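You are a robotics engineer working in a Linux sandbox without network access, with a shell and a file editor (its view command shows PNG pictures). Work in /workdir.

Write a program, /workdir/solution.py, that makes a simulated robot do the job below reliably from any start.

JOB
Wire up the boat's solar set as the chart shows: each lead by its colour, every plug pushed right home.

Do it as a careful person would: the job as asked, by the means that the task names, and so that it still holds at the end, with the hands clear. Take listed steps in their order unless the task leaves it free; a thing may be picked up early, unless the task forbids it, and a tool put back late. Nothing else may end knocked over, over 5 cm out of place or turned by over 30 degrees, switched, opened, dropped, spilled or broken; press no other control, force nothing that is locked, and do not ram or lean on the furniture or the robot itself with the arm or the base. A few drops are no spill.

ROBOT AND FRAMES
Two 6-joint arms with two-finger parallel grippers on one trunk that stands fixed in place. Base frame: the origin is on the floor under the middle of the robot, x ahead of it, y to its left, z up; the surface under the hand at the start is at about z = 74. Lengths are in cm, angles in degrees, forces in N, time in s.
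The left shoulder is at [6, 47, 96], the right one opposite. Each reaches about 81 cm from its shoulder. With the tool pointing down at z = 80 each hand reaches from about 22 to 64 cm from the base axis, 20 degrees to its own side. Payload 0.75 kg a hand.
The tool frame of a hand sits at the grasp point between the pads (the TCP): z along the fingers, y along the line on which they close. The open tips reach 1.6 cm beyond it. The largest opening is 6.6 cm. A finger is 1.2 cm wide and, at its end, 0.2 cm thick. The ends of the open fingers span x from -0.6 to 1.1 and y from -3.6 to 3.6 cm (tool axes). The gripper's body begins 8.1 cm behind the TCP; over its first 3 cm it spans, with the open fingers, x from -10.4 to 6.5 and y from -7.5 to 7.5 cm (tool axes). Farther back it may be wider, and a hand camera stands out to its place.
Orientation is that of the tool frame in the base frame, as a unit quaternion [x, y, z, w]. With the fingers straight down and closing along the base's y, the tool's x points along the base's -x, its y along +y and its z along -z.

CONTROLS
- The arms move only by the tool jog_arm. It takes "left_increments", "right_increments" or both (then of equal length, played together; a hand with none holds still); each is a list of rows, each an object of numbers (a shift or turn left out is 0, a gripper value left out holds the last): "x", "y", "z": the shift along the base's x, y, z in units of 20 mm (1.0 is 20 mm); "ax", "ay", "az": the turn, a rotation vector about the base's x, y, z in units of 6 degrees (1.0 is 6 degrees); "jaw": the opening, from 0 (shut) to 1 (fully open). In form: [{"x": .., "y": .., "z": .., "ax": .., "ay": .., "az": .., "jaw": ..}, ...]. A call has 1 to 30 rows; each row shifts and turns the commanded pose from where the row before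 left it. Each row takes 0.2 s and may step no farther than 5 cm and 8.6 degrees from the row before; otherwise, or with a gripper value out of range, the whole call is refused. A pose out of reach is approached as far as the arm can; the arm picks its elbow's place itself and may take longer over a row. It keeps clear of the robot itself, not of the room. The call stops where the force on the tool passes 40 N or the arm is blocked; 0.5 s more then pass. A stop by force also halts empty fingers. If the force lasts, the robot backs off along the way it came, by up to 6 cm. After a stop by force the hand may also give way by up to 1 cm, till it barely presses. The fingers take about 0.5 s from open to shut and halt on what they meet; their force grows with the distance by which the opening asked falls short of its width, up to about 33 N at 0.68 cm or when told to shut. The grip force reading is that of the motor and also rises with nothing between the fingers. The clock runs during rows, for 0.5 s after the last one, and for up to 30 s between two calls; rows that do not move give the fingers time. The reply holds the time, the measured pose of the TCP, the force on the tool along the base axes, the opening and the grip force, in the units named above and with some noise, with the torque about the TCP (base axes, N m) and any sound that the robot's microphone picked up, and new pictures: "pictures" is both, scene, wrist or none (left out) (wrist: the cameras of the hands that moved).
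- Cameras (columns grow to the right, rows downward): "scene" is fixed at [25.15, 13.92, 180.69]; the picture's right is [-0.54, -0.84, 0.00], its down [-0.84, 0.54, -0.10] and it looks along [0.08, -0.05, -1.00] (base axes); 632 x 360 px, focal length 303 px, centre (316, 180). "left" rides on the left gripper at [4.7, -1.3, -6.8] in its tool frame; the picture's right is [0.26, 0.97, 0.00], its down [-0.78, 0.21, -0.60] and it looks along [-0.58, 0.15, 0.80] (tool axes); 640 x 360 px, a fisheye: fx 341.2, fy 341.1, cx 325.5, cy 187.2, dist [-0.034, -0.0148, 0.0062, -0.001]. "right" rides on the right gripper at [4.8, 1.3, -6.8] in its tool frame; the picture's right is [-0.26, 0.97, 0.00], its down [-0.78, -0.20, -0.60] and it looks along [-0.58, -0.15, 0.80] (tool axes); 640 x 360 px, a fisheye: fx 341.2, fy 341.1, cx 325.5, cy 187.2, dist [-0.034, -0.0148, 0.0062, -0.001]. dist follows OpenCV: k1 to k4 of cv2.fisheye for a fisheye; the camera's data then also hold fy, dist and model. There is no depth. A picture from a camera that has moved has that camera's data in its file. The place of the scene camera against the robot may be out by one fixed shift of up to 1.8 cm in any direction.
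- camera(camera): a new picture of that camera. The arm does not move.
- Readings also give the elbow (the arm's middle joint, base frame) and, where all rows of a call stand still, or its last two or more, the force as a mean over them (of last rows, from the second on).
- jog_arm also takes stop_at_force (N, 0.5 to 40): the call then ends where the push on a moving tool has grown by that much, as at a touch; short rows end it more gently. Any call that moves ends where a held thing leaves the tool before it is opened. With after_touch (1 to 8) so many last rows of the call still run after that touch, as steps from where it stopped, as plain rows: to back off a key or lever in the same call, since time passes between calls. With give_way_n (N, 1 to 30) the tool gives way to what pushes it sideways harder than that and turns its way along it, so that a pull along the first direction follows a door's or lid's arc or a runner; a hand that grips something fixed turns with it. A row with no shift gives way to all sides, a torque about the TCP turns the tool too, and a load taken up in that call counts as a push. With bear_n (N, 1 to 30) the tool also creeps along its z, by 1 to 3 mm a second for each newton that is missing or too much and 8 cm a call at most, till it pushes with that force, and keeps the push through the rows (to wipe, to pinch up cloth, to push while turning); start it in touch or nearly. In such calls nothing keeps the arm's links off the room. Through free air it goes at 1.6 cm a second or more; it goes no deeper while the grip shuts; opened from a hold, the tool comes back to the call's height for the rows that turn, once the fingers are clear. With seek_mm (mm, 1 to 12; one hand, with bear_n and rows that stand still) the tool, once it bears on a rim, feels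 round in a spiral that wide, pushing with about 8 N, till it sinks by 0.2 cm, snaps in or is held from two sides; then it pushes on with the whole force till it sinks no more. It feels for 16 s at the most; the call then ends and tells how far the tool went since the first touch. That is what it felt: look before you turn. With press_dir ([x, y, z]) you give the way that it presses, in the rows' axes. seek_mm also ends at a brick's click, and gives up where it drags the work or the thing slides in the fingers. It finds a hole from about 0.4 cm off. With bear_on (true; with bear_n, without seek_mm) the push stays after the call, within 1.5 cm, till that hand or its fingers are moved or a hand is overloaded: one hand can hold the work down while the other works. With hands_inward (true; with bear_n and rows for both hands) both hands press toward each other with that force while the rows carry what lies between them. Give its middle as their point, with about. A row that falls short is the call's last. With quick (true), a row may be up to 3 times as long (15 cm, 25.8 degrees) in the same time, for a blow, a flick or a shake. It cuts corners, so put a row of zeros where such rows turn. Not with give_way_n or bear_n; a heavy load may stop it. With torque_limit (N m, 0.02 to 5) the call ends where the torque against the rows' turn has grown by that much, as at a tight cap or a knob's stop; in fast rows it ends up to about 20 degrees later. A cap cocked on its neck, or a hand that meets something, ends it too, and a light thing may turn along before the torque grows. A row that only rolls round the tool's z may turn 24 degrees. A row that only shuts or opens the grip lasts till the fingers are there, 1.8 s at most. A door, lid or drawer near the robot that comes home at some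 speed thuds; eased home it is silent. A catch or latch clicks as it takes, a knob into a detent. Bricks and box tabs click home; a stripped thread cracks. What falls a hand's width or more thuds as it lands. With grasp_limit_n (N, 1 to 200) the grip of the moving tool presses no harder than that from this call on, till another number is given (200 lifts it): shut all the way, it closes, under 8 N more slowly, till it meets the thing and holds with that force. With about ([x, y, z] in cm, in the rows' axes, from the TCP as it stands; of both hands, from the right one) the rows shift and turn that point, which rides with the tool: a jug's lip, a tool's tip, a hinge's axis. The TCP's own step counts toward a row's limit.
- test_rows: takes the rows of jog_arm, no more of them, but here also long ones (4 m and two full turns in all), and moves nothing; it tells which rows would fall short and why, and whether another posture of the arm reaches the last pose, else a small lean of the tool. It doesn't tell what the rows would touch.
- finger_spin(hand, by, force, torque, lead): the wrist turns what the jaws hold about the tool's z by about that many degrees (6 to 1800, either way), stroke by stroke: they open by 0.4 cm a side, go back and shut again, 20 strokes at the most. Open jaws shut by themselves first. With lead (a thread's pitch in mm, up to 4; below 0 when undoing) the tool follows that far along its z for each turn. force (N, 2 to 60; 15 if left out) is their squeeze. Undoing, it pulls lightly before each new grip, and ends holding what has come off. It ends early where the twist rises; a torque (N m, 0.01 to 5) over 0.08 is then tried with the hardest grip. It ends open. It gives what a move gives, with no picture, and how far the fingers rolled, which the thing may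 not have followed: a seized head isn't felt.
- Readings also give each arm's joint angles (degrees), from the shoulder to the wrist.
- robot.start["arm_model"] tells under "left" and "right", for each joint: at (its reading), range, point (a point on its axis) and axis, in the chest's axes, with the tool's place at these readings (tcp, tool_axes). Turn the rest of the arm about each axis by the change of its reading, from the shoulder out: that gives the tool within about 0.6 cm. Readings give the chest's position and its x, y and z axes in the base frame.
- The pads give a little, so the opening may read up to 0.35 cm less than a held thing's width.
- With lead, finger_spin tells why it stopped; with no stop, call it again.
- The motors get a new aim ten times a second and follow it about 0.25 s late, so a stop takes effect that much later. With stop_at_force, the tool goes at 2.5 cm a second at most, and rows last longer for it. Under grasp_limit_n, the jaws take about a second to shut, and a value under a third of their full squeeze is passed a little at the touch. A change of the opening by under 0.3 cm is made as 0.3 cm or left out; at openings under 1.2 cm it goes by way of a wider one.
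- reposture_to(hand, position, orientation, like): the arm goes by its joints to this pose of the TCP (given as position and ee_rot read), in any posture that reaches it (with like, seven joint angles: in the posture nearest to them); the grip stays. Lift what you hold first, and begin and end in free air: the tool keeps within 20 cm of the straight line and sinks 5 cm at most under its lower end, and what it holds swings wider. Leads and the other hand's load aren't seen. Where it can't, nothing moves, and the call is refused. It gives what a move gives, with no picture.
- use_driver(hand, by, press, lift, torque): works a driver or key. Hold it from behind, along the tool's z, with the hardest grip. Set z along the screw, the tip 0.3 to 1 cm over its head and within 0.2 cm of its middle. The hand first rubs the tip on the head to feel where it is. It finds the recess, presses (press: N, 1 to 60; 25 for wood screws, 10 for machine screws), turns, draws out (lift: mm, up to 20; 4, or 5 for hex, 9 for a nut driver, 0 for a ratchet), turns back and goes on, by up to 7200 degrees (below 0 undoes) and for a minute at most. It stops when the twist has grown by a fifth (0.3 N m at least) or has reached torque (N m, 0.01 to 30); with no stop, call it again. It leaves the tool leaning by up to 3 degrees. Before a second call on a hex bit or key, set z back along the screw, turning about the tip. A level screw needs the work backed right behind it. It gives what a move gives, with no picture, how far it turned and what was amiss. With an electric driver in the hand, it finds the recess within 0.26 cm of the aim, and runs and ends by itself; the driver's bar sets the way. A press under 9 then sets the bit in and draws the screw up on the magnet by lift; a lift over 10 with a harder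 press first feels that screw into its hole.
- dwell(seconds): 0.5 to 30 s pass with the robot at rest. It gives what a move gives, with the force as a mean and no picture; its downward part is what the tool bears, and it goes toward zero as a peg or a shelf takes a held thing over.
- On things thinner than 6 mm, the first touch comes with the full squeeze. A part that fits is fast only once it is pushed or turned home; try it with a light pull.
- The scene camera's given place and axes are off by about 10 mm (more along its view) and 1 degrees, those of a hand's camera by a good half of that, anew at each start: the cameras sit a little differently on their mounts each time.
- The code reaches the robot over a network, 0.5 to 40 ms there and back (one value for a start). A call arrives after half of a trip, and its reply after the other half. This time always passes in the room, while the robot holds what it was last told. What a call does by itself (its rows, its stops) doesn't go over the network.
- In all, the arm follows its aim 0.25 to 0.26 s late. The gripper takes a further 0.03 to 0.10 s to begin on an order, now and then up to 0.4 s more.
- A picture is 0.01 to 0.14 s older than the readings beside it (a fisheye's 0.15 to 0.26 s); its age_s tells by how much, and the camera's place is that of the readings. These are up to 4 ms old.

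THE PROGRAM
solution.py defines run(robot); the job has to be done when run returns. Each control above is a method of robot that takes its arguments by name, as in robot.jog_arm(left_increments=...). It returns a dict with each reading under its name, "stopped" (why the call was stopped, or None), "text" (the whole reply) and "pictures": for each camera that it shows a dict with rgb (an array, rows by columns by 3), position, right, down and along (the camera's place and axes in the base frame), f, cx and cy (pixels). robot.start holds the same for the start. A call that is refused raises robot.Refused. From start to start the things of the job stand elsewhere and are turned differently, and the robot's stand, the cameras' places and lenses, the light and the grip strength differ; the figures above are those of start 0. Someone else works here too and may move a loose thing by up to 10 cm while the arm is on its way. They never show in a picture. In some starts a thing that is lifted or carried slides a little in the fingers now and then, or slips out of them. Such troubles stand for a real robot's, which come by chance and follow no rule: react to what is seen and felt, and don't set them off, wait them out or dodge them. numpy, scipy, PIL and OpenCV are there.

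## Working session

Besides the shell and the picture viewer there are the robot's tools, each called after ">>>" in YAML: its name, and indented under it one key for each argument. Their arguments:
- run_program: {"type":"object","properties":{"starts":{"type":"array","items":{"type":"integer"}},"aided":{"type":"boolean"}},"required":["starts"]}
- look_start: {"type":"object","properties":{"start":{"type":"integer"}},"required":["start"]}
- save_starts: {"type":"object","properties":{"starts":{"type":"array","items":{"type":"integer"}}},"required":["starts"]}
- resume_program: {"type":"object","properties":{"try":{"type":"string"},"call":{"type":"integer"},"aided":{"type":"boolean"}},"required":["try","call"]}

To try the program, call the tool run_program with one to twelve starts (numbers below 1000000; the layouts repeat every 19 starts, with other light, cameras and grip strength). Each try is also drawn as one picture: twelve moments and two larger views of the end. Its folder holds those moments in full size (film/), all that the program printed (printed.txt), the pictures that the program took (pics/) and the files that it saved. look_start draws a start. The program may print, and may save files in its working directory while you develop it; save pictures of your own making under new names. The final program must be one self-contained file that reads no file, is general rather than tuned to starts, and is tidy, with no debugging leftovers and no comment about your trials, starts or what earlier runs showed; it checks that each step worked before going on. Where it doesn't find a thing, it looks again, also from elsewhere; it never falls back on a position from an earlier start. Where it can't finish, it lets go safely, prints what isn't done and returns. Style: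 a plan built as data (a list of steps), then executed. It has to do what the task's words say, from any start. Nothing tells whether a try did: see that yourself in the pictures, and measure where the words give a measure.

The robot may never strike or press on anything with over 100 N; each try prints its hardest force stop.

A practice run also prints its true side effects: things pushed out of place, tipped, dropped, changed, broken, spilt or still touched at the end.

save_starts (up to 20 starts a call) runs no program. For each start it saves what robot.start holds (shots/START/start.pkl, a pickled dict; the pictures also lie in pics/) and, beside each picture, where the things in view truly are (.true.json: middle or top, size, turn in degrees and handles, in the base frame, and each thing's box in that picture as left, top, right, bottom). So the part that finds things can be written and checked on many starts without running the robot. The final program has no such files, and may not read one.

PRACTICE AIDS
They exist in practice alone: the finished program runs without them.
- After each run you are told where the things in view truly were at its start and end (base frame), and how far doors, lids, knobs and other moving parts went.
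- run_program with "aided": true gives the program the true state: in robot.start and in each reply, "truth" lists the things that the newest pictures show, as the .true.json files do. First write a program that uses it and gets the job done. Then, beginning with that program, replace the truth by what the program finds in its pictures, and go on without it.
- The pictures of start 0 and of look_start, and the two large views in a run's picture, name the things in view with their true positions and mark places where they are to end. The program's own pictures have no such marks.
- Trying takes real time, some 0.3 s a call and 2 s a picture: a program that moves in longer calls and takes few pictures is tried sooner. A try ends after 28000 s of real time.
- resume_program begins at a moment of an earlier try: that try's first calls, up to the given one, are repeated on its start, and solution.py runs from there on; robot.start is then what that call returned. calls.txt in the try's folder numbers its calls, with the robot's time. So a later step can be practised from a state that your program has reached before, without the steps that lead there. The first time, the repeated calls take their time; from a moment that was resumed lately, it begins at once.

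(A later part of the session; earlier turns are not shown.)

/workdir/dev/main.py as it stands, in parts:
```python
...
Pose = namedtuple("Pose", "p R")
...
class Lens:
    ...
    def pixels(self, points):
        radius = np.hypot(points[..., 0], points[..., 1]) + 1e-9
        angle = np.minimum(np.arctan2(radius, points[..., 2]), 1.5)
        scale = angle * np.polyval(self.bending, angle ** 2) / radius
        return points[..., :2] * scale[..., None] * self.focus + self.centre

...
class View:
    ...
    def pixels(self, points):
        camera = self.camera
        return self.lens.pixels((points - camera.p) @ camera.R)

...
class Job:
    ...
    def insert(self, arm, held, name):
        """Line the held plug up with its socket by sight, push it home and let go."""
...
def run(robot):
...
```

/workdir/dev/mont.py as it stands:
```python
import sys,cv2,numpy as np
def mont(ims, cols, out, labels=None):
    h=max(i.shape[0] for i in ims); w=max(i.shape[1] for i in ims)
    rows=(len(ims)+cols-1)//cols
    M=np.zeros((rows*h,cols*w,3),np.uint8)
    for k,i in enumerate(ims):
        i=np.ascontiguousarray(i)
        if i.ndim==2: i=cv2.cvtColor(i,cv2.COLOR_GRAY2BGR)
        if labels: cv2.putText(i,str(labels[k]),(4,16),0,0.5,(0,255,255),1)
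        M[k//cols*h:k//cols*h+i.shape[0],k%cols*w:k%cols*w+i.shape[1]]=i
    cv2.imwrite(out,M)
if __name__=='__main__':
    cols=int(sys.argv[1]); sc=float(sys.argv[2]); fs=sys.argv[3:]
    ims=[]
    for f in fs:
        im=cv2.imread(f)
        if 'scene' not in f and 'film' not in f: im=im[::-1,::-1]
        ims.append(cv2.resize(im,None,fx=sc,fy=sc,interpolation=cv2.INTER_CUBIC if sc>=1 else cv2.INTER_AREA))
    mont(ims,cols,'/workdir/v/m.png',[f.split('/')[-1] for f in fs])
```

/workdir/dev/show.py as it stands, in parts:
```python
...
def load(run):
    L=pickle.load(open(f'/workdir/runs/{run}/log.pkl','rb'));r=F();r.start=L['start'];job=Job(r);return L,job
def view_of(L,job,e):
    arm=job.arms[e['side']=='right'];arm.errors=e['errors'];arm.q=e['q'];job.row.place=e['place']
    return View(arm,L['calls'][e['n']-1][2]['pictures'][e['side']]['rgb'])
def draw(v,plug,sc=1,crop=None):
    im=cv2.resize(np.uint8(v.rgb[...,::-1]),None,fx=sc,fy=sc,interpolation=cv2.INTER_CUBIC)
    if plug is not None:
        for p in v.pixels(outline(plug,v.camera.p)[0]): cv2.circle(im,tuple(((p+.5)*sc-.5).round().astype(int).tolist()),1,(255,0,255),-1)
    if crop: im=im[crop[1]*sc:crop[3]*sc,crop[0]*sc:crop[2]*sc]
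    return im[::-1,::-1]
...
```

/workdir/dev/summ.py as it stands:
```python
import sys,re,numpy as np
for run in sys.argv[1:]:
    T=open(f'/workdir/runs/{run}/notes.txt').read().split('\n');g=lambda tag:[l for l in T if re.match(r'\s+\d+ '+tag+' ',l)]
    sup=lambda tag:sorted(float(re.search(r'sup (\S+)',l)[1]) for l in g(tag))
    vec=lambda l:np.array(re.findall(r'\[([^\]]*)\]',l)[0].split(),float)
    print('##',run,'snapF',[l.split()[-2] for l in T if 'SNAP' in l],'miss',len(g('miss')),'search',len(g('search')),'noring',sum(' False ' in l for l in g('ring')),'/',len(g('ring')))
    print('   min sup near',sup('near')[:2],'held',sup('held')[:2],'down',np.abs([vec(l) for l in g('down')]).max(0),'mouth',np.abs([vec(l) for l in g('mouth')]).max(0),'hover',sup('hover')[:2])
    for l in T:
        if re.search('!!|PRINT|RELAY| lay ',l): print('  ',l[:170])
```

>>> run_program:
  starts: [19,21,22,25,27,28,29,33]
  aided: true

```text
start 19: the program ran to its end; ended at 597 s after 528 calls; force stops 0; side effects: none; picture: runs/017_start19/film.png
truly, at the start (base frame, cm): yellow lead middle [26.1, 40.9, 74.3]; yellow plug middle [38.1, 40.8, 74.7], turned -108.0 degrees; yellow plug middle [35.9, 34.0, 74.7], turned -108.0 degrees; red lead middle [31.8, 22.5, 74.3]; red plug middle [42.2, 28.5, 74.7], turned -77.0 degrees; red plug middle [43.8, 21.5, 74.7], turned -77.0 degrees; green lead middle [30.8, 1.1, 74.4]; green plug middle [42.0, 6.2, 74.7], turned -82.0 degrees; green plug middle [42.3, -1.0, 74.7], turned -82.0 degrees; blue lead middle [29.3, -10.9, 74.5]; blue plug middle [39.8, -6.0, 74.7], turned -84.0 degrees; blue plug middle [41.4, -12.9, 74.7], turned -83.0 degrees; grey lead middle [24.9, -25.9, 74.3]; grey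 plug middle [36.6, -20.4, 74.7], turned -81.0 degrees; grey plug middle [37.8, -27.5, 74.7], turned -81.0 degrees; wiring chart middle [80.1, 15.0, 87.3], turned -86.0 degrees
truly, at the end (base frame, cm): yellow lead middle [37.9, 29.4, 76.2]; yellow plug middle [48.5, 40.5, 78.5], turned -89.0 degrees; yellow plug middle [48.5, 18.5, 78.5], turned -90.0 degrees; red lead middle [37.5, 21.0, 76.0]; red plug middle [48.5, 29.2, 78.5], turned -90.0 degrees; red plug middle [48.5, 13.0, 78.5], turned -90.0 degrees; green lead middle [39.6, -1.4, 76.8]; green plug middle [48.5, -6.8, 78.5], turned -90.0 degrees; green plug middle [48.4, 7.4, 78.6], turned -90.0 degrees; blue lead middle [37.8, -6.4, 76.2]; blue plug middle [48.4, 2.0, 78.5], turned -92.0 degrees; blue plug middle [48.5, -15.8, 78.5], turned -91.0 degrees; grey lead middle [37.3, -26.6, 76.1]; grey plug middle [49.5, -21.4, 78.5], turned -90.0 degrees; grey plug middle [49.5, -31.5, 78.5], turned -90.0 degrees
calls 528 filled 10 row [50.22 10.   -0.04]

start 21: the program ran to its end; ended at 573 s after 497 calls; force stops 0; side effects: none; picture: runs/017_start21/film.png
truly, at the start (base frame, cm): yellow lead middle [29.5, 31.4, 74.3]; yellow plug middle [37.8, 39.9, 74.7], turned -60.0 degrees; yellow plug middle [41.5, 33.6, 74.7], turned -64.0 degrees; red lead middle [35.2, 20.8, 74.4]; red plug middle [43.8, 28.8, 74.7], turned -66.0 degrees; red plug middle [47.8, 21.9, 74.7], turned -69.0 degrees; green lead middle [33.8, 1.9, 74.3]; green plug middle [43.2, 9.4, 74.7], turned -68.0 degrees; green plug middle [45.9, 2.7, 74.7], turned -70.0 degrees; blue lead middle [33.3, -3.9, 74.5]; blue plug middle [45.1, -8.3, 74.7], turned -122.0 degrees; blue plug middle [40.0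, -12.8, 74.7], turned -126.0 degrees; grey lead middle [25.7, -22.3, 74.2]; grey plug middle [38.5, -24.5, 74.7], turned -116.0 degrees; grey plug middle [35.4, -31.0, 74.7], turned -116.0 degrees
truly, at the end (base frame, cm): yellow lead middle [42.9, 24.3, 76.2]; yellow plug middle [53.5, 35.5, 78.5], turned -90.0 degrees; yellow plug middle [53.5, 13.5, 78.5], turned -90.0 degrees; red lead middle [42.4, 15.9, 75.9]; red plug middle [53.5, 24.2, 78.5], turned -90.0 degrees; red plug middle [53.5, 8.0, 78.4], turned -90.0 degrees; green lead middle [42.4, -4.8, 76.1]; green plug middle [53.4, 2.5, 78.5], turned -92.0 degrees; green plug middle [53.5, -11.8, 78.5], turned -90.0 degrees; blue lead middle [42.5, -11.9, 76.1]; blue plug middle [53.5, -3.1, 78.5], turned -90.0 degrees; blue plug middle [53.5, -20.8, 78.5], turned -92.0 degrees; grey lead middle [42.3, -31.6, 76.1]; grey plug middle [54.5, -26.4, 78.5], turned -91.0 degrees; grey plug middle [54.5, -36.5, 78.5], turned -90.0 degrees
calls 497 filled 10 row [54.55  5.77  0.64]

start 22: the program ran to its end; ended at 528 s after 487 calls; force stops 0; side effects: none; picture: runs/017_start22/film.png
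truly, at the start (base frame, cm): yellow lead middle [36.3, 41.6, 74.3]; yellow plug middle [48.3, 42.1, 74.7], turned -104.0 degrees; yellow plug middle [46.5, 35.1, 74.7], turned -106.0 degrees; red lead middle [34.8, 28.5, 74.3]; red plug middle [46.7, 26.4, 74.7], turned -117.0 degrees; red plug middle [43.3, 20.1, 74.7], turned -118.0 degrees; green lead middle [33.4, 3.3, 74.3]; green plug middle [43.3, 10.1, 74.7], turned -73.0 degrees; green plug middle [45.4, 3.2, 74.7], turned -73.0 degrees; blue lead middle [37.1, -12.9, 74.3]; blue plug middle [46.4, -5.4, 74.7], turned -68.0 degrees; blue plug middle [49.1, -12.0, 74.7], turned -68.0 degrees; grey lead middle [32.2, -26.5, 74.3]; grey plug middle [45.0, -24.5, 74.7], turned -97.0 degrees; grey plug middle [44.1, -31.7, 74.7], turned -97.0 degrees
truly, at the end (base frame, cm): yellow lead middle [42.9, 29.4, 76.2]; yellow plug middle [53.5, 40.5, 78.5], turned -90.0 degrees; yellow plug middle [53.5, 18.5, 78.5], turned -90.0 degrees; red lead middle [42.5, 20.9, 76.0]; red plug middle [53.5, 29.2, 78.5], turned -90.0 degrees; red plug middle [53.5, 13.0, 78.5], turned -90.0 degrees; green lead middle [42.3, 0.2, 76.1]; green plug middle [53.5, 7.4, 78.5], turned -90.0 degrees; green plug middle [53.5, -6.8, 78.5], turned -90.0 degrees; blue lead middle [42.6, -7.1, 76.1]; blue plug middle [53.4, 2.0, 78.5], turned -92.0 degrees; blue plug middle [53.5, -15.8, 78.5], turned -90.0 degrees; grey lead middle [42.3, -26.2, 76.1]; grey plug middle [54.5, -21.4, 78.5], turned -90.0 degrees; grey plug middle [54.5, -31.5, 78.5], turned -90.0 degrees
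calls 487 filled 10 row [54.62 10.47  0.25]

start 25: the program ran to its end; ended at 624 s after 572 calls; force stops 1, the hardest at 40 N; side effects: none; picture: runs/017_start25/film.png
truly, at the start (base frame, cm): yellow lead middle [29.4, 28.4, 74.3]; yellow plug middle [40.1, 33.9, 74.7], turned -80.0 degrees; yellow plug middle [41.4, 26.8, 74.7], turned -80.0 degrees; red lead middle [37.4, 26.1, 74.4]; red plug middle [48.8, 22.8, 74.7], turned -120.0 degrees; red plug middle [45.2, 16.6, 74.7], turned -120.0 degrees; green lead middle [31.9, 3.0, 74.3]; green plug middle [42.4, 9.0, 74.7], turned -78.0 degrees; green plug middle [43.9, 2.0, 74.7], turned -78.0 degrees; blue lead middle [36.1, -12.5, 74.3]; blue plug middle [48.0, -13.9, 74.7], turned -114.0 degrees; blue plug middle [45.1, -20.5, 74.7], turned -114.0 degrees; grey lead middle [29.4, -36.3, 74.3]; grey plug middle [39.7, -28.4, 74.7], turned -69.0 degrees; grey plug middle [42.3, -35.1, 74.7], turned -69.0 degrees
truly, at the end (base frame, cm): yellow lead middle [43.0, 24.3, 76.0]; yellow plug middle [53.5, 35.4, 78.5], turned -89.0 degrees; yellow plug middle [53.5, 13.5, 78.5], turned -90.0 degrees; red lead middle [42.4, 16.8, 76.0]; red plug middle [53.5, 24.2, 78.5], turned -90.0 degrees; red plug middle [53.4, 8.0, 78.4], turned -89.0 degrees; green lead middle [42.4, -5.0, 76.1]; green plug middle [53.5, 2.5, 78.5], turned -92.0 degrees; green plug middle [53.5, -11.8, 78.5], turned -90.0 degrees; blue lead middle [42.5, -12.0, 76.2]; blue plug middle [53.5, -3.1, 78.5], turned -90.0 degrees; blue plug middle [53.5, -20.8, 78.5], turned -90.0 degrees; grey lead middle [42.3, -31.3, 76.2]; grey plug middle [54.5, -26.4, 78.5], turned -91.0 degrees; grey plug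 middle [54.5, -36.5, 78.5], turned -90.0 degrees
147 connect transducer SIGNAL: the plug does not click in
calls 572 filled 10 row [54.77  5.51  0.38]

start 27: the program ran to its end; ended at 1216 s after 1034 calls; force stops 0; side effects: none; picture: runs/017_start27/film.png
truly, at the start (base frame, cm): yellow lead middle [37.0, 32.3, 74.4]; yellow plug middle [48.1, 36.9, 74.7], turned -83.0 degrees; yellow plug middle [48.9, 30.2, 74.7], turned -86.0 degrees; red lead middle [32.9, 21.2, 74.4]; red plug middle [44.1, 22.7, 74.7], turned -102.0 degrees; red plug middle [44.2, 15.7, 74.7], turned -99.0 degrees; green lead middle [32.6, -1.4, 74.3]; green plug middle [41.1, 7.1, 74.7], turned -63.0 degrees; green plug middle [44.5, 0.7, 74.7], turned -63.0 degrees; blue lead middle [30.1, -21.5, 74.3]; blue plug middle [39.3, -13.8, 74.7], turned -66.0 degrees; blue plug middle [42.1, -20.4, 74.7], turned -68.0 degrees; grey lead middle [30.2, -23.5, 74.5]; grey plug middle [43.2, -25.8, 74.8], turned -109.0 degrees; grey plug middle [39.7, -32.3, 74.7], turned -119.0 degrees
truly, at the end (base frame, cm): yellow lead middle [43.4, 29.9, 76.0]; yellow plug middle [53.5, 35.5, 78.5], turned -90.0 degrees; yellow plug middle [52.9, 33.1, 75.2], turned -53.0 degrees; red lead middle [42.4, 16.2, 76.1]; red plug middle [53.5, 24.2, 78.5], turned -89.0 degrees; red plug middle [53.5, 8.0, 78.5], turned -90.0 degrees; green lead middle [42.4, -5.0, 76.1]; green plug middle [53.5, 2.4, 78.5], turned -90.0 degrees; green plug middle [53.5, -11.8, 78.5], turned -90.0 degrees; blue lead middle [42.5, -11.8, 76.1]; blue plug middle [53.5, -3.1, 78.5], turned -89.0 degrees; blue plug middle [53.5, -20.8, 78.5], turned -90.0 degrees; grey lead middle [42.3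, -31.6, 76.1]; grey plug middle [54.5, -26.4, 78.5], turned -90.0 degrees; grey plug middle [54.5, -36.5, 78.5], turned -90.0 degrees
336 connect controller PANEL: the plug is not where it was seen
369 connect controller PANEL: the plug is not where it was seen
402 connect controller PANEL: the plug is not where it was seen
435 connect controller PANEL: the plug is not where it was seen
468 connect controller PANEL: the plug is not where it was seen
501 connect controller PANEL: the plug is not where it was seen
534 connect controller PANEL: the plug is not where it was seen
567 connect controller PANEL: the plug is not where it was seen
600 connect controller PANEL: the plug is not where it was seen
687 secure controller PANEL: the plug is not where it was seen
720 secure controller PANEL: the plug is not where it was seen
753 secure controller PANEL: the plug is not where it was seen
786 secure controller PANEL: the plug is not where it was seen
819 secure controller PANEL: the plug is not where it was seen
852 secure controller PANEL: the plug is not where it was seen
885 secure controller PANEL: the plug is not where it was seen
918 secure controller PANEL: the plug is not where it was seen
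951 secure controller PANEL: the plug is not where it was seen
1034 Not done: the yellow plug is not in controller PANEL.
calls 1034 filled 9 row [54.39  5.98  1.12]

start 28: the program ran to its end; ended at 579 s after 512 calls; force stops 0; side effects: none; picture: runs/017_start28/film.png
truly, at the start (base frame, cm): yellow lead middle [35.9, 44.3, 74.3]; yellow plug middle [47.9, 44.0, 74.7], turned -109.0 degrees; yellow plug middle [45.6, 37.2, 74.7], turned -109.0 degrees; red lead middle [34.9, 21.5, 74.3]; red plug middle [46.9, 22.4, 74.7], turned -103.0 degrees; red plug middle [45.2, 15.4, 74.7], turned -103.0 degrees; green lead middle [38.4, 3.5, 74.3]; green plug middle [50.2, 5.7, 74.7], turned -97.0 degrees; green plug middle [49.3, -1.4, 74.7], turned -97.0 degrees; blue lead middle [30.4, -7.0, 74.3]; blue plug middle [42.4, -6.2, 74.7], turned -103.0 degrees; blue plug middle [40.7, -13.2, 74.7], turned -103.0 degrees; grey lead middle [34.4, -22.4, 74.3]; grey plug middle [46.7, -26.5, 74.7], turned -125.0 degrees; grey plug middle [42.6, -32.4, 74.7], turned -125.0 degrees
truly, at the end (base frame, cm): yellow lead middle [42.9, 29.4, 76.2]; yellow plug middle [53.5, 40.5, 78.5], turned -90.0 degrees; yellow plug middle [53.5, 18.5, 78.5], turned -90.0 degrees; red lead middle [42.5, 21.0, 76.0]; red plug middle [53.5, 29.2, 78.5], turned -90.0 degrees; red plug middle [53.5, 13.0, 78.5], turned -90.0 degrees; green lead middle [42.4, 0.0, 76.1]; green plug middle [53.5, 7.4, 78.5], turned -90.0 degrees; green plug middle [53.5, -6.8, 78.5], turned -90.0 degrees; blue lead middle [42.5, -6.8, 76.2]; blue plug middle [53.5, 1.9, 78.5], turned -90.0 degrees; blue plug middle [53.5, -15.8, 78.5], turned -90.0 degrees; grey lead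 middle [42.3, -26.2, 76.1]; grey plug middle [54.5, -21.4, 78.5], turned -91.0 degrees; grey plug middle [54.5, -31.5, 78.5], turned -90.0 degrees
calls 512 filled 10 row [55.24 10.09 -0.13]

start 29: the program ran to its end; ended at 566 s after 504 calls; force stops 0; side effects: none; picture: runs/017_start29/film.png
truly, at the start (base frame, cm): yellow lead middle [28.5, 34.8, 74.3]; yellow plug middle [39.5, 39.6, 74.7], turned -84.0 degrees; yellow plug middle [40.3, 32.5, 74.7], turned -84.0 degrees; red lead middle [29.1, 19.4, 74.3]; red plug middle [40.7, 22.6, 74.7], turned -92.0 degrees; red plug middle [40.4, 15.4, 74.7], turned -92.0 degrees; green lead middle [32.5, 1.9, 74.3]; green plug middle [40.7, 10.7, 74.7], turned -61.0 degrees; green plug middle [44.2, 4.4, 74.7], turned -61.0 degrees; blue lead middle [33.9, -18.0, 74.3]; blue plug middle [44.8, -12.8, 74.7], turned -82.0 degrees; blue plug middle [45.8, -19.9, 74.7], turned -82.0 degrees; grey lead middle [34.3, -39.2, 74.3]; grey plug middle [44.4, -30.9, 74.7], turned -67.0 degrees; grey plug middle [47.2, -37.6, 74.7], turned -67.0 degrees
truly, at the end (base frame, cm): yellow lead middle [42.9, 24.3, 76.2]; yellow plug middle [53.5, 35.5, 78.5], turned -89.0 degrees; yellow plug middle [53.5, 13.5, 78.5], turned -90.0 degrees; red lead middle [42.5, 15.9, 76.1]; red plug middle [53.5, 24.2, 78.5], turned -90.0 degrees; red plug middle [53.5, 8.0, 78.5], turned -89.0 degrees; green lead middle [42.4, -5.1, 76.1]; green plug middle [53.5, 2.4, 78.5], turned -90.0 degrees; green plug middle [53.5, -11.8, 78.5], turned -90.0 degrees; blue lead middle [42.5, -11.7, 76.0]; blue plug middle [53.5, -3.1, 78.4], turned -90.0 degrees; blue plug middle [53.5, -20.8, 78.5], turned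 -91.0 degrees; grey lead middle [42.3, -31.2, 76.1]; grey plug middle [54.5, -26.4, 78.5], turned -90.0 degrees; grey plug middle [54.5, -36.5, 78.5], turned -90.0 degrees
calls 504 filled 10 row [54.88  4.73 -0.59]

start 33: the program ran to its end; ended at 568 s after 503 calls; force stops 0; side effects: none; picture: runs/017_start33/film.png
truly, at the start (base frame, cm): yellow lead middle [33.6, 31.9, 74.3]; yellow plug middle [45.3, 34.4, 74.7], turned -96.0 degrees; yellow plug middle [44.6, 27.2, 74.7], turned -96.0 degrees; red lead middle [34.9, 8.9, 74.3]; red plug middle [42.9, 17.8, 74.7], turned -59.0 degrees; red plug middle [46.6, 11.6, 74.7], turned -59.0 degrees; green lead middle [31.2, -6.5, 74.3]; green plug middle [42.7, -3.0, 74.7], turned -91.0 degrees; green plug middle [42.7, -10.2, 74.7], turned -91.0 degrees; blue lead middle [35.1, -23.0, 74.3]; blue plug middle [45.8, -17.7, 74.7], turned -81.0 degrees; blue plug middle [46.9, -24.8, 74.7], turned -81.0 degrees; grey lead middle [30.3, -31.0, 74.5]; grey plug middle [43.1, -33.4, 74.8], turned -115.0 degrees; grey plug middle [39.8, -39.8, 74.7], turned -117.0 degrees
truly, at the end (base frame, cm): yellow lead middle [42.9, 19.4, 76.1]; yellow plug middle [53.5, 30.5, 78.5], turned -90.0 degrees; yellow plug middle [53.5, 8.5, 78.5], turned -90.0 degrees; red lead middle [42.4, 11.0, 76.1]; red plug middle [53.5, 19.2, 78.5], turned -90.0 degrees; red plug middle [53.5, 3.0, 78.5], turned -90.0 degrees; green lead middle [44.2, -7.5, 77.7]; green plug middle [53.5, -2.6, 78.5], turned -90.0 degrees; green plug middle [53.5, -16.8, 78.5], turned -90.0 degrees; blue lead middle [42.5, -16.8, 76.1]; blue plug middle [53.5, -8.1, 78.5], turned -90.0 degrees; blue plug middle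 [53.5, -25.8, 78.5], turned -91.0 degrees; grey lead middle [42.3, -36.7, 76.2]; grey plug middle [54.5, -31.4, 78.5], turned -90.0 degrees; grey plug middle [54.5, -41.5, 78.5], turned -90.0 degrees
calls 503 filled 10 row [54.77  0.78  0.61]
```

```bash
cd /workdir; python3 dev/summ.py 017_start19 017_start21 017_start22 017_start28 017_start29 017_start33 | cut -c1-200; awk '/^== 2[5-9][0-9]/{f=1} f{print; n++} n>52{exit}' runs/017_start27/notes.txt | cut -c1-170
```

```text
## 017_start19 snapF ['16', '16', '20', '16', '20', '24', '20', '20', '16', '20'] miss 4 search 1 noring 0 / 10
   min sup near [0.76, 0.82] held [0.56, 0.64] down [0.19 0.11 0.1 ] mouth [0.14 0.07 0.1 ] hover [0.8, 0.92]
     181 grip [47.1  6.1] 10 l (25.0, 0, (0.0, 0.0, 0.0)) RELAY 5.0
     195 lay l [37.22  5.03 74.74]
## 017_start21 snapF ['12', '16', '12', '16', '16', '12', '16', '16', '12', '16'] miss 5 search 0 noring 1 / 10
   min sup near [0.94, 0.94] held [0.76, 0.8] down [0.12 0.14 0.14] mouth [0.1  0.16 0.08] hover [0.82, 0.9]
## 017_start22 snapF ['20', '16', '20', '16', '20', '12', '16', '12', '20', '16'] miss 2 search 0 noring 0 / 10
   min sup near [0.92, 0.92] held [0.68, 0.74] down [0.11 0.27 0.15] mouth [0.13 0.2  0.17] hover [0.82, 0.86]
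## 017_start28 snapF ['12', '12', '20', '20', '16', '16', '16', '16', '16', '16'] miss 2 search 0 noring 8 / 12
   min sup near [0.74, 0.78] held [0.73, 0.74] down [0.16 0.07 0.13] mouth [0.08 0.08 0.11] hover [0.92, 0.92]
## 017_start29 snapF ['20', '16', '16', '16', '20', '16', '20', '16', '20', '8'] miss 5 search 0 noring 0 / 10
   min sup near [0.88, 0.9] held [0.74, 0.76] down [0.25 0.15 0.14] mouth [0.09 0.12 0.09] hover [0.86, 0.9]
## 017_start33 snapF ['16', '12', '20', '16', '20', '16', '20', '16', '20', '16'] miss 5 search 1 noring 2 / 10
   min sup near [0.78, 0.82] held [0.52, 0.72] down [0.24 0.11 0.15] mouth [0.16 0.13 0.13] hover [0.7, 0.82]
== 277 545s connect ['battery pack OUT']
  277 grip [43.1 23.4] -11 l (18, 0, (0.0, 0.0, 0.0)) direct 0.5
  280 miss l sup 0.00 err [-3.57 -0.02  0.02] yaw -20 tilt -0 (true [46.7, 23.4, 74.7] 9 0)
  280 grip [45.6 24.2] 9 l (25.0, 0, (0.0, 0.0, 0.0)) direct 0.0
  282 hover l sup 0.96 err [-0.95  0.76  0.02] yaw 1 tilt -0 (true [46.7, 23.4, 74.7] 9 0)
  287 near l sup 0.82 err [-0.95  0.78 -0.01] yaw 2 tilt -0 (true [46.7, 23.4, 74.7] 9 0)
  291 down [ 0.01 -0.02 -0.02] [ 0.  -0.1  0.2] f [-2.9, 2.5, 2.4] op 2.3 
  292 shut [ 0.14  0.03 -0.05] [ 0.2 -0.4  0.1] f [-1.5, 1.7, 1.5] op 1.39 
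  296 held l sup 0.84 err [-0.89  0.82 -0.07] yaw 2 tilt -0 (true [50.0, 24.0, 78.5] -1 0) [0.56 0.04 1.24] [ 0.1 25.  -0.2]
  296 ring battery pack OUT True [-0.    0.01 -0.03] aside 0.14 ang 0.6 roll 0 strain 0.0
  300 mouth [-0.08  0.05 -0.06] [-0.1  0.2  0.1] f [-3.6, 2.2, 1.5] op 1.39 
  301 push [-1.02 -0.02  0.03] [ 0.1 -0.3 -0.2] f [-3.3, 2.9, 2.0] op 1.39 0 
  302 push [-0.81  0.04 -0.05] [ 0.2 -0.2  0.2] f [-6.0, 2.9, 2.3] op 1.39 0 
  303 push [-0.7   0.04 -0.07] [ 0.2 -0.   0.2] f [-9.7, 3.9, 2.5] op 1.39 0 
  304 push [-0.52  0.07 -0.05] [ 0.4  0.1 -0.2] f [-10.5, 2.9, 2.7] op 1.39 4 
  305 push [-0.46  0.07 -0.06] [ 0.4  0.  -0.2] f [-12.3, 4.6, 4.1] op 1.39 4 
  306 push [-0.34  0.09 -0.06] [ 0.2  0.4 -0.1] f [-16.6, 4.4, 3.5] op 1.39 8 
  307 push [-0.31  0.09 -0.06] [0.1 0.4 0.1] f [-18.0, 5.5, 4.1] op 1.39 8 
  308 push [-0.27  0.09 -0.04] [0.3 0.4 0.1] f [-21.0, 4.9, 2.7] op 1.39 12 
  309 push [ 0.13  0.12 -0.05] [0.2 0.1 0. ] f [-18.4, 2.0, 0.1] op 1.39 16 SNAP
== 312 606s connect ['controller PANEL']
  312 grip [47.5 30.9] 5 l (18, 0, (0.0, 0.0, 0.0)) direct 0.5
  315 miss l sup 0.00 err [-5.42 -2.08 -0.37] yaw -30 tilt 4 (true [52.9, 33.0, 75.1] 35 -4)
  315 grip [52.1 34. ] 41 l (25.0, -8, (0.0, 0.0, 0.0)) direct 5.6
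  318 miss l sup 0.00 err [-0.82  1.01 -0.37] yaw 6 tilt 4 (true [52.9, 33.0, 75.1] 35 -4)
  321 search l [38.86 30.74 90.  ] 2
  321 grip [52.1 33.9] 40 l (25.0, -8, (0.0, 0.0, 0.0)) direct 5.3
  324 miss l sup 0.00 err [-0.82  0.92 -0.36] yaw 5 tilt 4 (true [52.9, 33.0, 75.1] 35 -4)
  327 search l [38.87 30.74 90.  ] 2
  327 grip [51.7 34. ] 39 l (25.0, -8, (0.0, 0.0, 0.0)) direct 3.6
  330 miss l sup 0.00 err [-1.2   0.96 -0.36] yaw 4 tilt 4 (true [52.9, 33.0, 75.1] 35 -4)
  333 search l [38.87 30.73 90.  ] 2
  333 grip [52.  33.9] 40 l (25.0, -8, (0.0, 0.0, 0.0)) direct 5.0
  336 miss l sup 0.00 err [-0.85  0.91 -0.36] yaw 5 tilt 4 (true [52.9, 33.0, 75.1] 35 -4)
PRINT 336 connect controller PANEL: the plug is not where it was seen
  342 search l [38.88 30.73 90.  ] 2
  342 grip [52.1 33.9] 40 l (25.0, -8, (0.0, 0.0, 0.0)) direct 5.1
  345 miss l sup 0.00 err [-0.84  0.92 -0.36] yaw 5 tilt 4 (true [52.9, 33.0, 75.1] 35 -4)
  348 search l [38.88 30.72 90.  ] 2
  348 grip [52.  33.9] 40 l (25.0, -8, (0.0, 0.0, 0.0)) direct 5.0
  351 miss l sup 0.00 err [-0.86  0.93 -0.36] yaw 5 tilt 4 (true [52.9, 33.0, 75.1] 35 -4)
  354 search l [38.88 30.72 90.  ] 2
  354 grip [52.1 33.9] 40 l (25.0, -8, (0.0, 0.0, 0.0)) direct 5.0
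  357 miss l sup 0.00 err [-0.85  0.92 -0.36] yaw 5 tilt 4 (true [52.9, 33.0, 75.1] 35 -4)
  360 search l [38.89 30.72 90.  ] 2
  360 grip [52.1 33.9] 39 l (25.0, -8, (0.0, 0.0, 0.0)) direct 5.1
  363 miss l sup 0.00 err [-0.81  0.91 -0.36] yaw 4 tilt 4 (true [52.9, 33.0, 75.1] 35 -4)
  366 search l [38.89 30.72 90.  ] 2
  366 grip [52.1 33.9] 39 l (25.0, -8, (0.0, 0.0, 0.0)) direct 5.1
  369 miss l sup 0.00 err [-0.8   0.89 -0.36] yaw 4 tilt 4 (true [52.9, 33.0, 75.1] 35 -4)
PRINT 369 connect controller PANEL: the plug is not where it was seen
  375 search l [38.89 30.71 90.  ] 2
  375 grip [52.1 33.9] 39 l (25.0, -8, (0.0, 0.0, 0.0)) direct 5.1
```

```bash
cd /workdir; grep "==" runs/017_start27/notes.txt | head -12 | tr '\n' ';'; python3 dev/show.py 2 017_start27 212 250 280 315 318 321
```

```text
== 0 0s survey [];== 28 77s connect ['transducer SIGNAL'];== 67 164s connect ['fish finder SONAR'];== 109 244s connect ['controller LOAD B'];== 142 303s connect ['fish finder POWER'];== 179 366s connect ['aerator POWER'];== 211 420s connect ['controller LOAD A'];== 244 486s connect ['controller BATTERY'];== 277 545s connect ['battery pack OUT'];== 312 606s connect ['controller PANEL'];== 603 1083s connect ['solar panel OUT'];== 639 1135s secure ['solar panel OUT'];
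```

View /workdir/v/m.png

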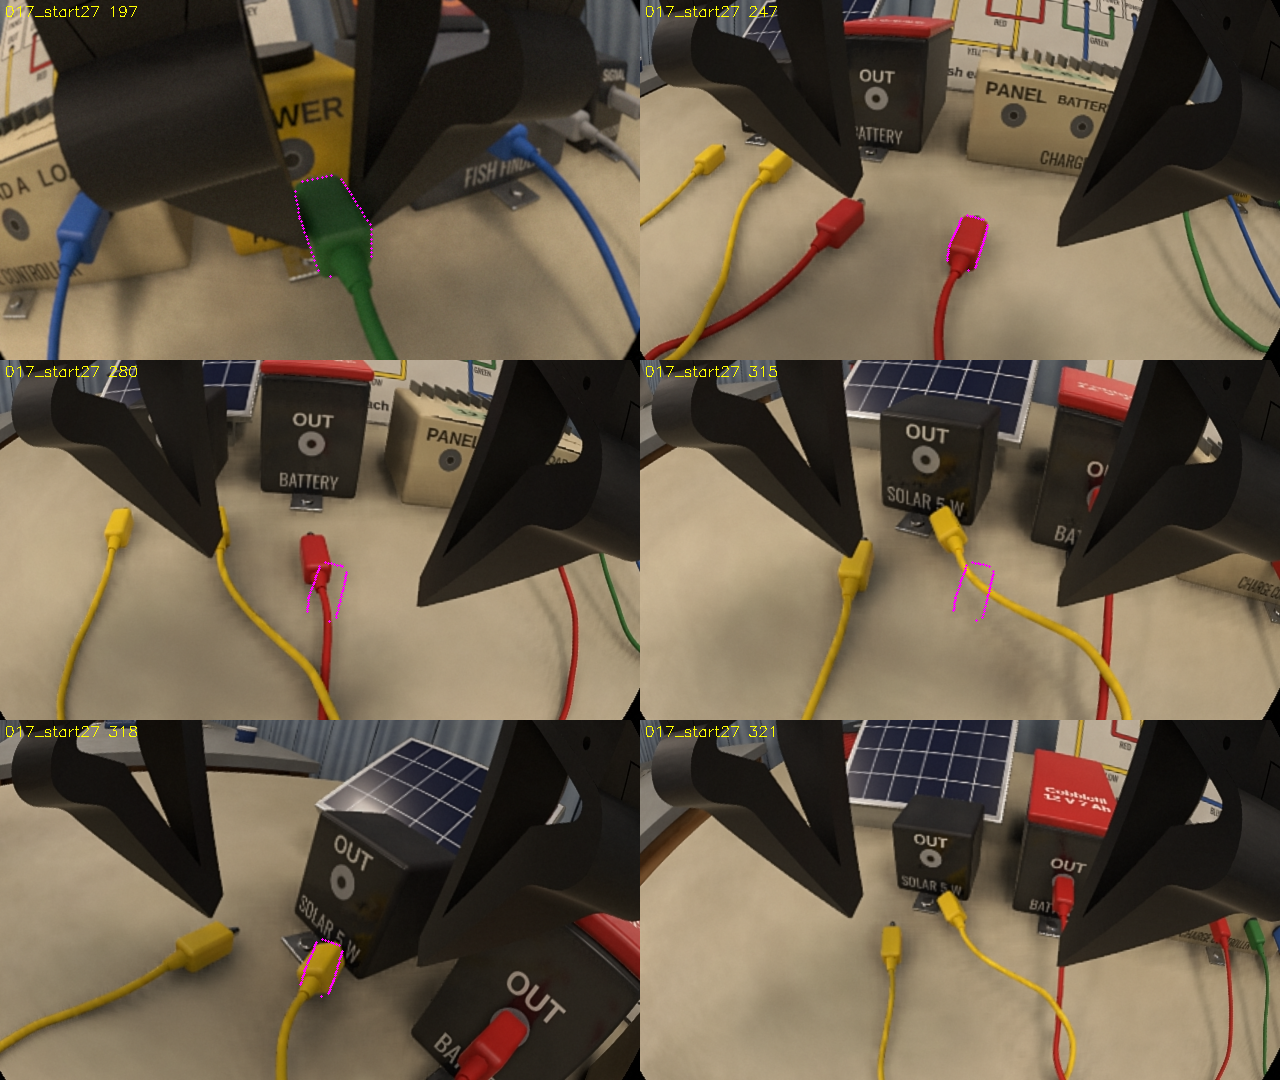

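```bash
cd /workdir; awk '/SIGNAL.\]/{f=1} f{print; n++} n>200{exit}' runs/017_start25/notes.txt | cut -c1-150 | awk '{ if ($2=="push") {print $1,$2,$3,$4,$5,$6,$7,$8,$9,$10,$11,$12,$13,$14,$15,$16,$17,$18,$19,$20} else print }' | sed -n '1,26p;44,52p;66,100p'; grep tips runs/017_start25/notes.txt
```

```text
== 66 168s connect ['transducer SIGNAL']
  66 grip [ 41.3 -35.1] 21 r (11, 0, (0.0, 0.0, 0.0)) direct 1.0
  69 miss r sup 0.00 err [-1.17  1.51  0.02] yaw 47 tilt -0 (true [43.4, -36.3, 74.7] -26 0)
  69 grip [ 42.5 -35.6] -26 r (18, 0, (0.0, 0.0, 0.0)) direct 0.5
  71 hover r sup 0.94 err [-0.08  0.4   0.04] yaw -0 tilt -0 (true [43.4, -36.3, 74.7] -26 0)
  76 near r sup 0.92 err [-0.1   0.4   0.04] yaw -1 tilt -0 (true [43.4, -36.3, 74.7] -26 0)
  80 down [-0.17 -0.09 -0.02] [0.2 0.1 0.2] f [-1.1, 0.0, 1.9] op 2.32 
  81 shut [-0.24 -0.22 -0.15] [-0.2  0.2 -0. ] f [-0.1, 1.0, 1.8] op 1.41 
  86 held r sup 0.92 err [0.02 0.42 0.15] yaw 1 tilt 4 (true [49.6, -36.7, 78.6] -2 2) [ 0.1  -0.    1.11] [ 0. 12. -1.]
  86 ring transducer SIGNAL True [-0.    0.02  0.03] aside 0.14 ang 6.3 roll 0 strain 0.0
  88 held r sup 0.78 err [-0.03  0.35  0.11] yaw 2 tilt 4 (true [49.3, -36.7, 78.3] -2 -4) [0.15 0.   1.12] [ 0.1 12.1 -1.1]
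  88 ring transducer SIGNAL True [-0.    0.02  0.02] aside 0.18 ang 0.6 roll 0 strain 0.0
  92 mouth [-0.02 -0.   -0.06] [-0.1  0.1 -0. ] f [-3.9, -2.4, 1.5] op 1.41 
93 push [-3.1 0.05 -0.03] [ 0. 0.2 -0.1] f [-5.8, -0.6, 2.4] op 1.41 0    
94 push [-3.08 0.07 -0.12] [ 0. 0.3 -0.2] f [-7.1, -0.3, 2.4] op 1.41 0    
95 push [-3.06 0.05 -0.1 ] [-0.2 0.8 -0.2] f [-9.4, 0.4, 0.7] op 1.41 4    
96 push [-3.05 0.06 -0.1 ] [-0.2 0.9 -0.1] f [-15.6, -1.6, 1.5] op 1.41 8    
97 push [-3.04 0.06 -0.1 ] [-0.2 0.9 -0.1] f [-21.0, -0.8, 2.0] op 1.41 12    
98 push [-3.03 0.04 -0.11] [-0.2 0.9 -0.1] f [-26.9, -1.2, 3.4] op 1.41 16     
  102 held r sup 0.76 err [0.02 0.38 0.12] yaw 1 tilt 4 (true [49.4, -36.5, 78.3] -1 -4) [0.15 0.   1.12] [ 0.2 12.2 -0.9]
  102 ring transducer SIGNAL True [ 0.   -0.01  0.05] aside 0.15 ang 0.2 roll 0 strain 0.0
  106 mouth [ 0.03 -0.01  0.02] [-0.2  0.1  0.5] f [-4.5, -1.2, 1.1] op 1.41 
107 push [-3.08 -0.08 -0.08] [0.1 0.3 0.1] f [-7.5, -1.2, 2.1] op 1.37 0     
108 push [-3.05 -0.07 -0.07] [-0. 0.7 -0. ] f [-12.4, -1.1, 4.5] op 1.37 4    
109 push [-3.04 -0.07 -0.08] [-0. 0.7 -0. ] f [-18.0, -1.2, 4.5] op 1.37 8    
110 push [-3.04 -0.07 -0.08] [ 0. 0.8 -0.1] f [-21.2, -2.3, 4.8] op 1.37 12    
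  135 held r sup 0.84 err [0.02 0.37 0.03] yaw 1 tilt 4 (true [49.3, -36.6, 78.6] 0 -4) [ 0.13 -0.02  1.2 ] [ 0.  11.2 -0. ]
  135 ring transducer SIGNAL True [-0.    0.01 -0.02] aside 0.38 ang 0.7 roll 0 strain 0.0
  139 mouth [-0.06 -0.01 -0.04] [0.1 0.3 0.1] f [-3.2, -0.4, 1.1] op 1.37 
140 push [-3.02 -0.14 -0.06] [-0.3 0.3 -0.3] f [-6.6, -0.7, 1.3] op 1.37 0     
141 push [-3. -0.14 -0.14] [-0.4 0.4 -0.3] f [-6.9, -1.1, 1.9] op 1.37 0     
142 push [-2.97 -0.13 -0.16] [-0.3 0.6 -0.3] f [-13.0, -2.8, 2.4] op 1.37 4     
143 push [-2.97 -0.11 -0.17] [-0.5 0.6 -0.4] f [-14.8, -1.9, 1.6] op 1.37 8     
144 push [-2.95 -0.1 -0.17] [-0.3 0.6 -0.7] f [-19.7, -1.9, 2.4] op 1.37 12     
145 push [-2.95 -0.13 -0.18] [-0.3 0.7 -0.4] f [-25.6, -2.2, 1.5] op 1.37 16     
177 push [-2.87 -0. -0.05] [-0.2 0.5 0.1] f [-18.2, -2.5, 4.7] op 1.37 8     
178 push [-2.15 -0.02 0.2 ] [ 0.1 -0.4 -0.2] f [-9.1, -0.5, -2.7] op 1.37 12   
179 push [-1.65 -0.03 0.17] [-0. -0.2 -0.2] f [-15.1, -1.0, 0.1] op 1.37 12     
180 push [-1.59 -0. 0.18] [-0.1 0.5 -0.2] f [-21.3, -2.5, 4.8] op 1.37 12     
181 push [-1.26 -0. 0.1 ] [-0.4 0.3 -0. ] f [-18.3, -1.2, 1.8] op 1.37 16   
182 push [-1.12 0.01 0.08] [-0.2 0.2 -0.1] f [-24.2, -3.1, 2.9] op 1.37 16     
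183 push [-1.01 0.02 0.06] [-0.1 0.2 -0.1] f [-25.4, -2.3, 3.7] op 1.37 16     
184 push [-0.34 -0.01 0.06] [-0.2 -0.4 0.1] f [-15.6, 0.7, -3.5] op 1.37 20     
185 push [-0.02 0.01 0.05] [-0.1 0.1 -0.1] f [-28.2, -1.4, 2.6] op 1.37 20 SNAP    
== 188 375s connect ['fish finder POWER']
  188 grip [ 45.  -20.2] -24 r (25.0, 0, (0.0, 0.0, 0.0)) direct 0.0
  191 hover r sup 1.00 err [-0.24  0.36  0.02] yaw -0 tilt -0 (true [45.1, -20.5, 74.7] -24 0)
  196 near r sup 1.00 err [-0.08  0.39 -0.01] yaw -0 tilt -0 (true [45.1, -20.5, 74.7] -24 0)
  200 down [ 0.06 -0.05 -0.02] [-0.2 -0.1  0.2] f [-3.4, -3.4, 1.5] op 2.32 
  201 shut [ 0.11 -0.03 -0.05] [-0.4 -0.1 -0.1] f [-3.5, -3.2, 1.4] op 1.37 
  206 held r sup 0.96 err [-0.07  0.4  -0.05] yaw 0 tilt 0 (true [50.6, -20.9, 78.6] 0 0) [ 0.61 -0.02  1.22] [-0.3 24.9 -0.1]
  206 ring fish finder POWER True [-0.    0.02 -0.02] aside 0.10 ang 0.5 roll 0 strain 0.0
  210 mouth [0.02 0.04 0.18] [-0.2  0.3  0.1] f [-2.0, -1.2, 0.7] op 1.37 
211 push [-0.97 -0.01 0.01] [-0.1 -0.1 -0.1] f [-1.3, -1.3, 1.0] op 1.37 0     
212 push [-0.88 -0.01 -0.01] [-0. -0.1 -0.2] f [-6.7, -4.3, 2.9] op 1.37 0     
213 push [-0.7 -0.01 0. ] [-0.2 -0.3 0. ] f [-10.5, -3.4, 3.6] op 1.37 4   
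214 push [-0.66 -0. 0. ] [-0.2 -0.1 -0.1] f [-13.2, -4.1, 4.9] op 1.37 4    
215 push [-0.49 -0.01 0. ] [-0.1 -0. 0.1] f [-14.8, -3.4, 3.5] op 1.37 8    
216 push [-0.46 -0.01 0. ] [-0.2 -0. 0.1] f [-16.7, -4.4, 4.0] op 1.37 8    
217 push [-0.06 0.01 0.03] [-0.2 -0.1 -0.1] f [-13.4, -1.8, 0.7] op 1.37 12 SNAP    
== 220 427s connect ['controller LOAD B']
  220 grip [ 47.8 -13.6] -23 r (25.0, 0, (0.0, 0.0, 0.0)) direct 2.0
  223 hover r sup 0.94 err [-0.17  0.38  0.02] yaw -0 tilt -0 (true [48.1, -14.0, 74.7] -18 0)
  228 near r sup 1.00 err [-0.14  0.35 -0.01] yaw -0 tilt -0 (true [48.1, -14.0, 74.7] -18 0)
  232 down [ 0.03  0.03 -0.05] [-0.1 -0.1  0.3] f [-3.2, -2.3, 1.5] op 2.32 
  233 shut [ 0.15  0.14 -0.04] [ 0.4 -0.3  0.2] f [-0.8, -0.3, 2.7] op 1.41 
  238 held r sup 0.96 err [-0.18  0.45 -0.05] yaw 0 tilt -0 (true [50.3, -3.3, 78.6] -1 0) [ 0.61 -0.01  1.19] [-0.2 24.9 -0.6]
  238 ring controller LOAD B True [-0.    0.05 -0.03] aside 0.17 ang 1.2 roll 20 strain 0.0
  242 mouth [ 0.1  -0.03  0.05] [ 0.1 -0.1 -0. ] f [-5.4, -4.6, 0.9] op 1.41 
243 push [-0.87 0.04 -0.05] [-0. 0. 0.] f [-6.6, -6.6, 2.2] op 1.41 0     
```

```bash
cd /workdir; awk '/SIGNAL.\]/{f=1} f{print; n++} n>200{exit}' runs/017_start25/notes.txt | cut -c1-150 | grep -v push | sed -n '15,40p'; grep -E "^  (16[5-9]|17[0-7]) push" runs/017_start25/notes.txt | cut -c1-110;  grep -E "tips|!!" runs/017_start25/notes.txt; cat > dev/zoom.py <<'E'
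import sys
sys.path.insert(0,'/workdir/dev')
from show import *
ims=[];lab=[]
for a in sys.argv[2:]:
    if 'start' in a: L,job=load(a);E={e['n']:e for e in L['ev']};run=a;continue
    e=E[int(a)];v=view_of(L,job,e);p=Pose(*e['plug']);c=v.pixels(p.p).astype(int)
    x0=int(np.clip(c[0]-80,0,480));y0=int(np.clip(c[1]-70,0,200))
    ims.append(np.ascontiguousarray(draw(v,p,3,(x0,y0,x0+160,y0+160))));lab.append(run[4:]+' '+a)
mont(ims,int(sys.argv[1]),'/workdir/v/m.png',lab)
E
python3 dev/zoom.py 3 017_start25 76 86 102
```

```text
  102 ring transducer SIGNAL True [ 0.   -0.01  0.05] aside 0.15 ang 0.2 roll 0 strain 0.0
  106 mouth [ 0.03 -0.01  0.02] [-0.2  0.1  0.5] f [-4.5, -1.2, 1.1] op 1.41 
  115 held r sup 0.88 err [0.01 0.33 0.01] yaw 1 tilt 4 (true [49.5, -36.6, 78.4] 0 -3) [ 0.12 -0.01  1.2 ] [ 0.2 11.2 -0.6]
  115 ring transducer SIGNAL True [ 0.   -0.01  0.02] aside 0.32 ang 1.3 roll 0 strain 0.0
  119 mouth [-0.03  0.   -0.05] [0.  0.2 0.1] f [-4.5, -1.2, 0.9] op 1.37 
   !! call 131 stopped in row 2 (right hand): the force on the tool passed its limit at 40 N (the readings are from after the stop); the commanded pos
  135 held r sup 0.84 err [0.02 0.37 0.03] yaw 1 tilt 4 (true [49.3, -36.6, 78.6] 0 -4) [ 0.13 -0.02  1.2 ] [ 0.  11.2 -0. ]
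  135 ring transducer SIGNAL True [-0.    0.01 -0.02] aside 0.38 ang 0.7 roll 0 strain 0.0
  139 mouth [-0.06 -0.01 -0.04] [0.1 0.3 0.1] f [-3.2, -0.4, 1.1] op 1.37 
PRINT 147 connect transducer SIGNAL: the plug does not click in
  147 lay r [ 48.05 -36.21  74.74]
  153 grip [ 48.1 -36.2] 0 r (18, 0, (0.0, 0.0, 0.0)) direct 1.0
  155 hover r sup 0.92 err [-0.01  0.31  0.05] yaw 1 tilt 0 (true [49.2, -36.7, 74.7] -5 0)
  160 near r sup 0.94 err [-0.    0.34  0.07] yaw 0 tilt 0 (true [49.2, -36.7, 74.7] -5 0)
  164 down [0.06 0.04 0.05] [-0.2 -0.5 -0.1] f [-1.4, -0.8, 2.4] op 2.32 
  165 shut [0.09 0.01 0.04] [ 0.4 -0.4 -0.5] f [-3.4, 0.1, 3.2] op 1.37 
  169 held r sup 0.90 err [-0.04  0.33 -0.02] yaw -0 tilt 0 (true [49.5, -36.5, 78.5] 1 0) [ 0.42 -0.02  1.24] [-0.5 17.9  0.1]
  169 ring transducer SIGNAL True [-0.    0.02  0.01] aside 0.02 ang 0.4 roll 0 strain 0.0
  173 mouth [ 0.02 -0.04 -0.12] [-0.3 -0.  -0.1] f [-1.3, -0.5, 0.8] op 1.37 
== 188 375s connect ['fish finder POWER']
  188 grip [ 45.  -20.2] -24 r (25.0, 0, (0.0, 0.0, 0.0)) direct 0.0
  191 hover r sup 1.00 err [-0.24  0.36  0.02] yaw -0 tilt -0 (true [45.1, -20.5, 74.7] -24 0)
  196 near r sup 1.00 err [-0.08  0.39 -0.01] yaw -0 tilt -0 (true [45.1, -20.5, 74.7] -24 0)
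  200 down [ 0.06 -0.05 -0.02] [-0.2 -0.1  0.2] f [-3.4, -3.4, 1.5] op 2.32 
  201 shut [ 0.11 -0.03 -0.05] [-0.4 -0.1 -0.1] f [-3.5, -3.2, 1.4] op 1.37 
  206 held r sup 0.96 err [-0.07  0.4  -0.05] yaw 0 tilt 0 (true [50.6, -20.9, 78.6] 0 0) [ 0.61 -0.02  1.22] [-0.3 24.9 -0.1]
  174 push [-2.99  0.   -0.07] [-0.   0.3  0.1] f [-3.1, -0.8, 1.5] op 1.37 0 
  175 push [-2.91  0.01 -0.07] [-0.   0.3  0.1] f [-7.3, -1.3, 2.4] op 1.37 0 
  176 push [-2.89  0.   -0.08] [-0.   0.3  0.2] f [-13.1, -1.6, 4.3] op 1.37 4 
  177 push [-2.87 -0.   -0.05] [-0.2  0.5  0.1] f [-18.2, -2.5, 4.7] op 1.37 8 
   !! call 131 stopped in row 2 (right hand): the force on the tool passed its limit at 40 N (the readings are from after the stop); the commanded pose is now the measured one []
```

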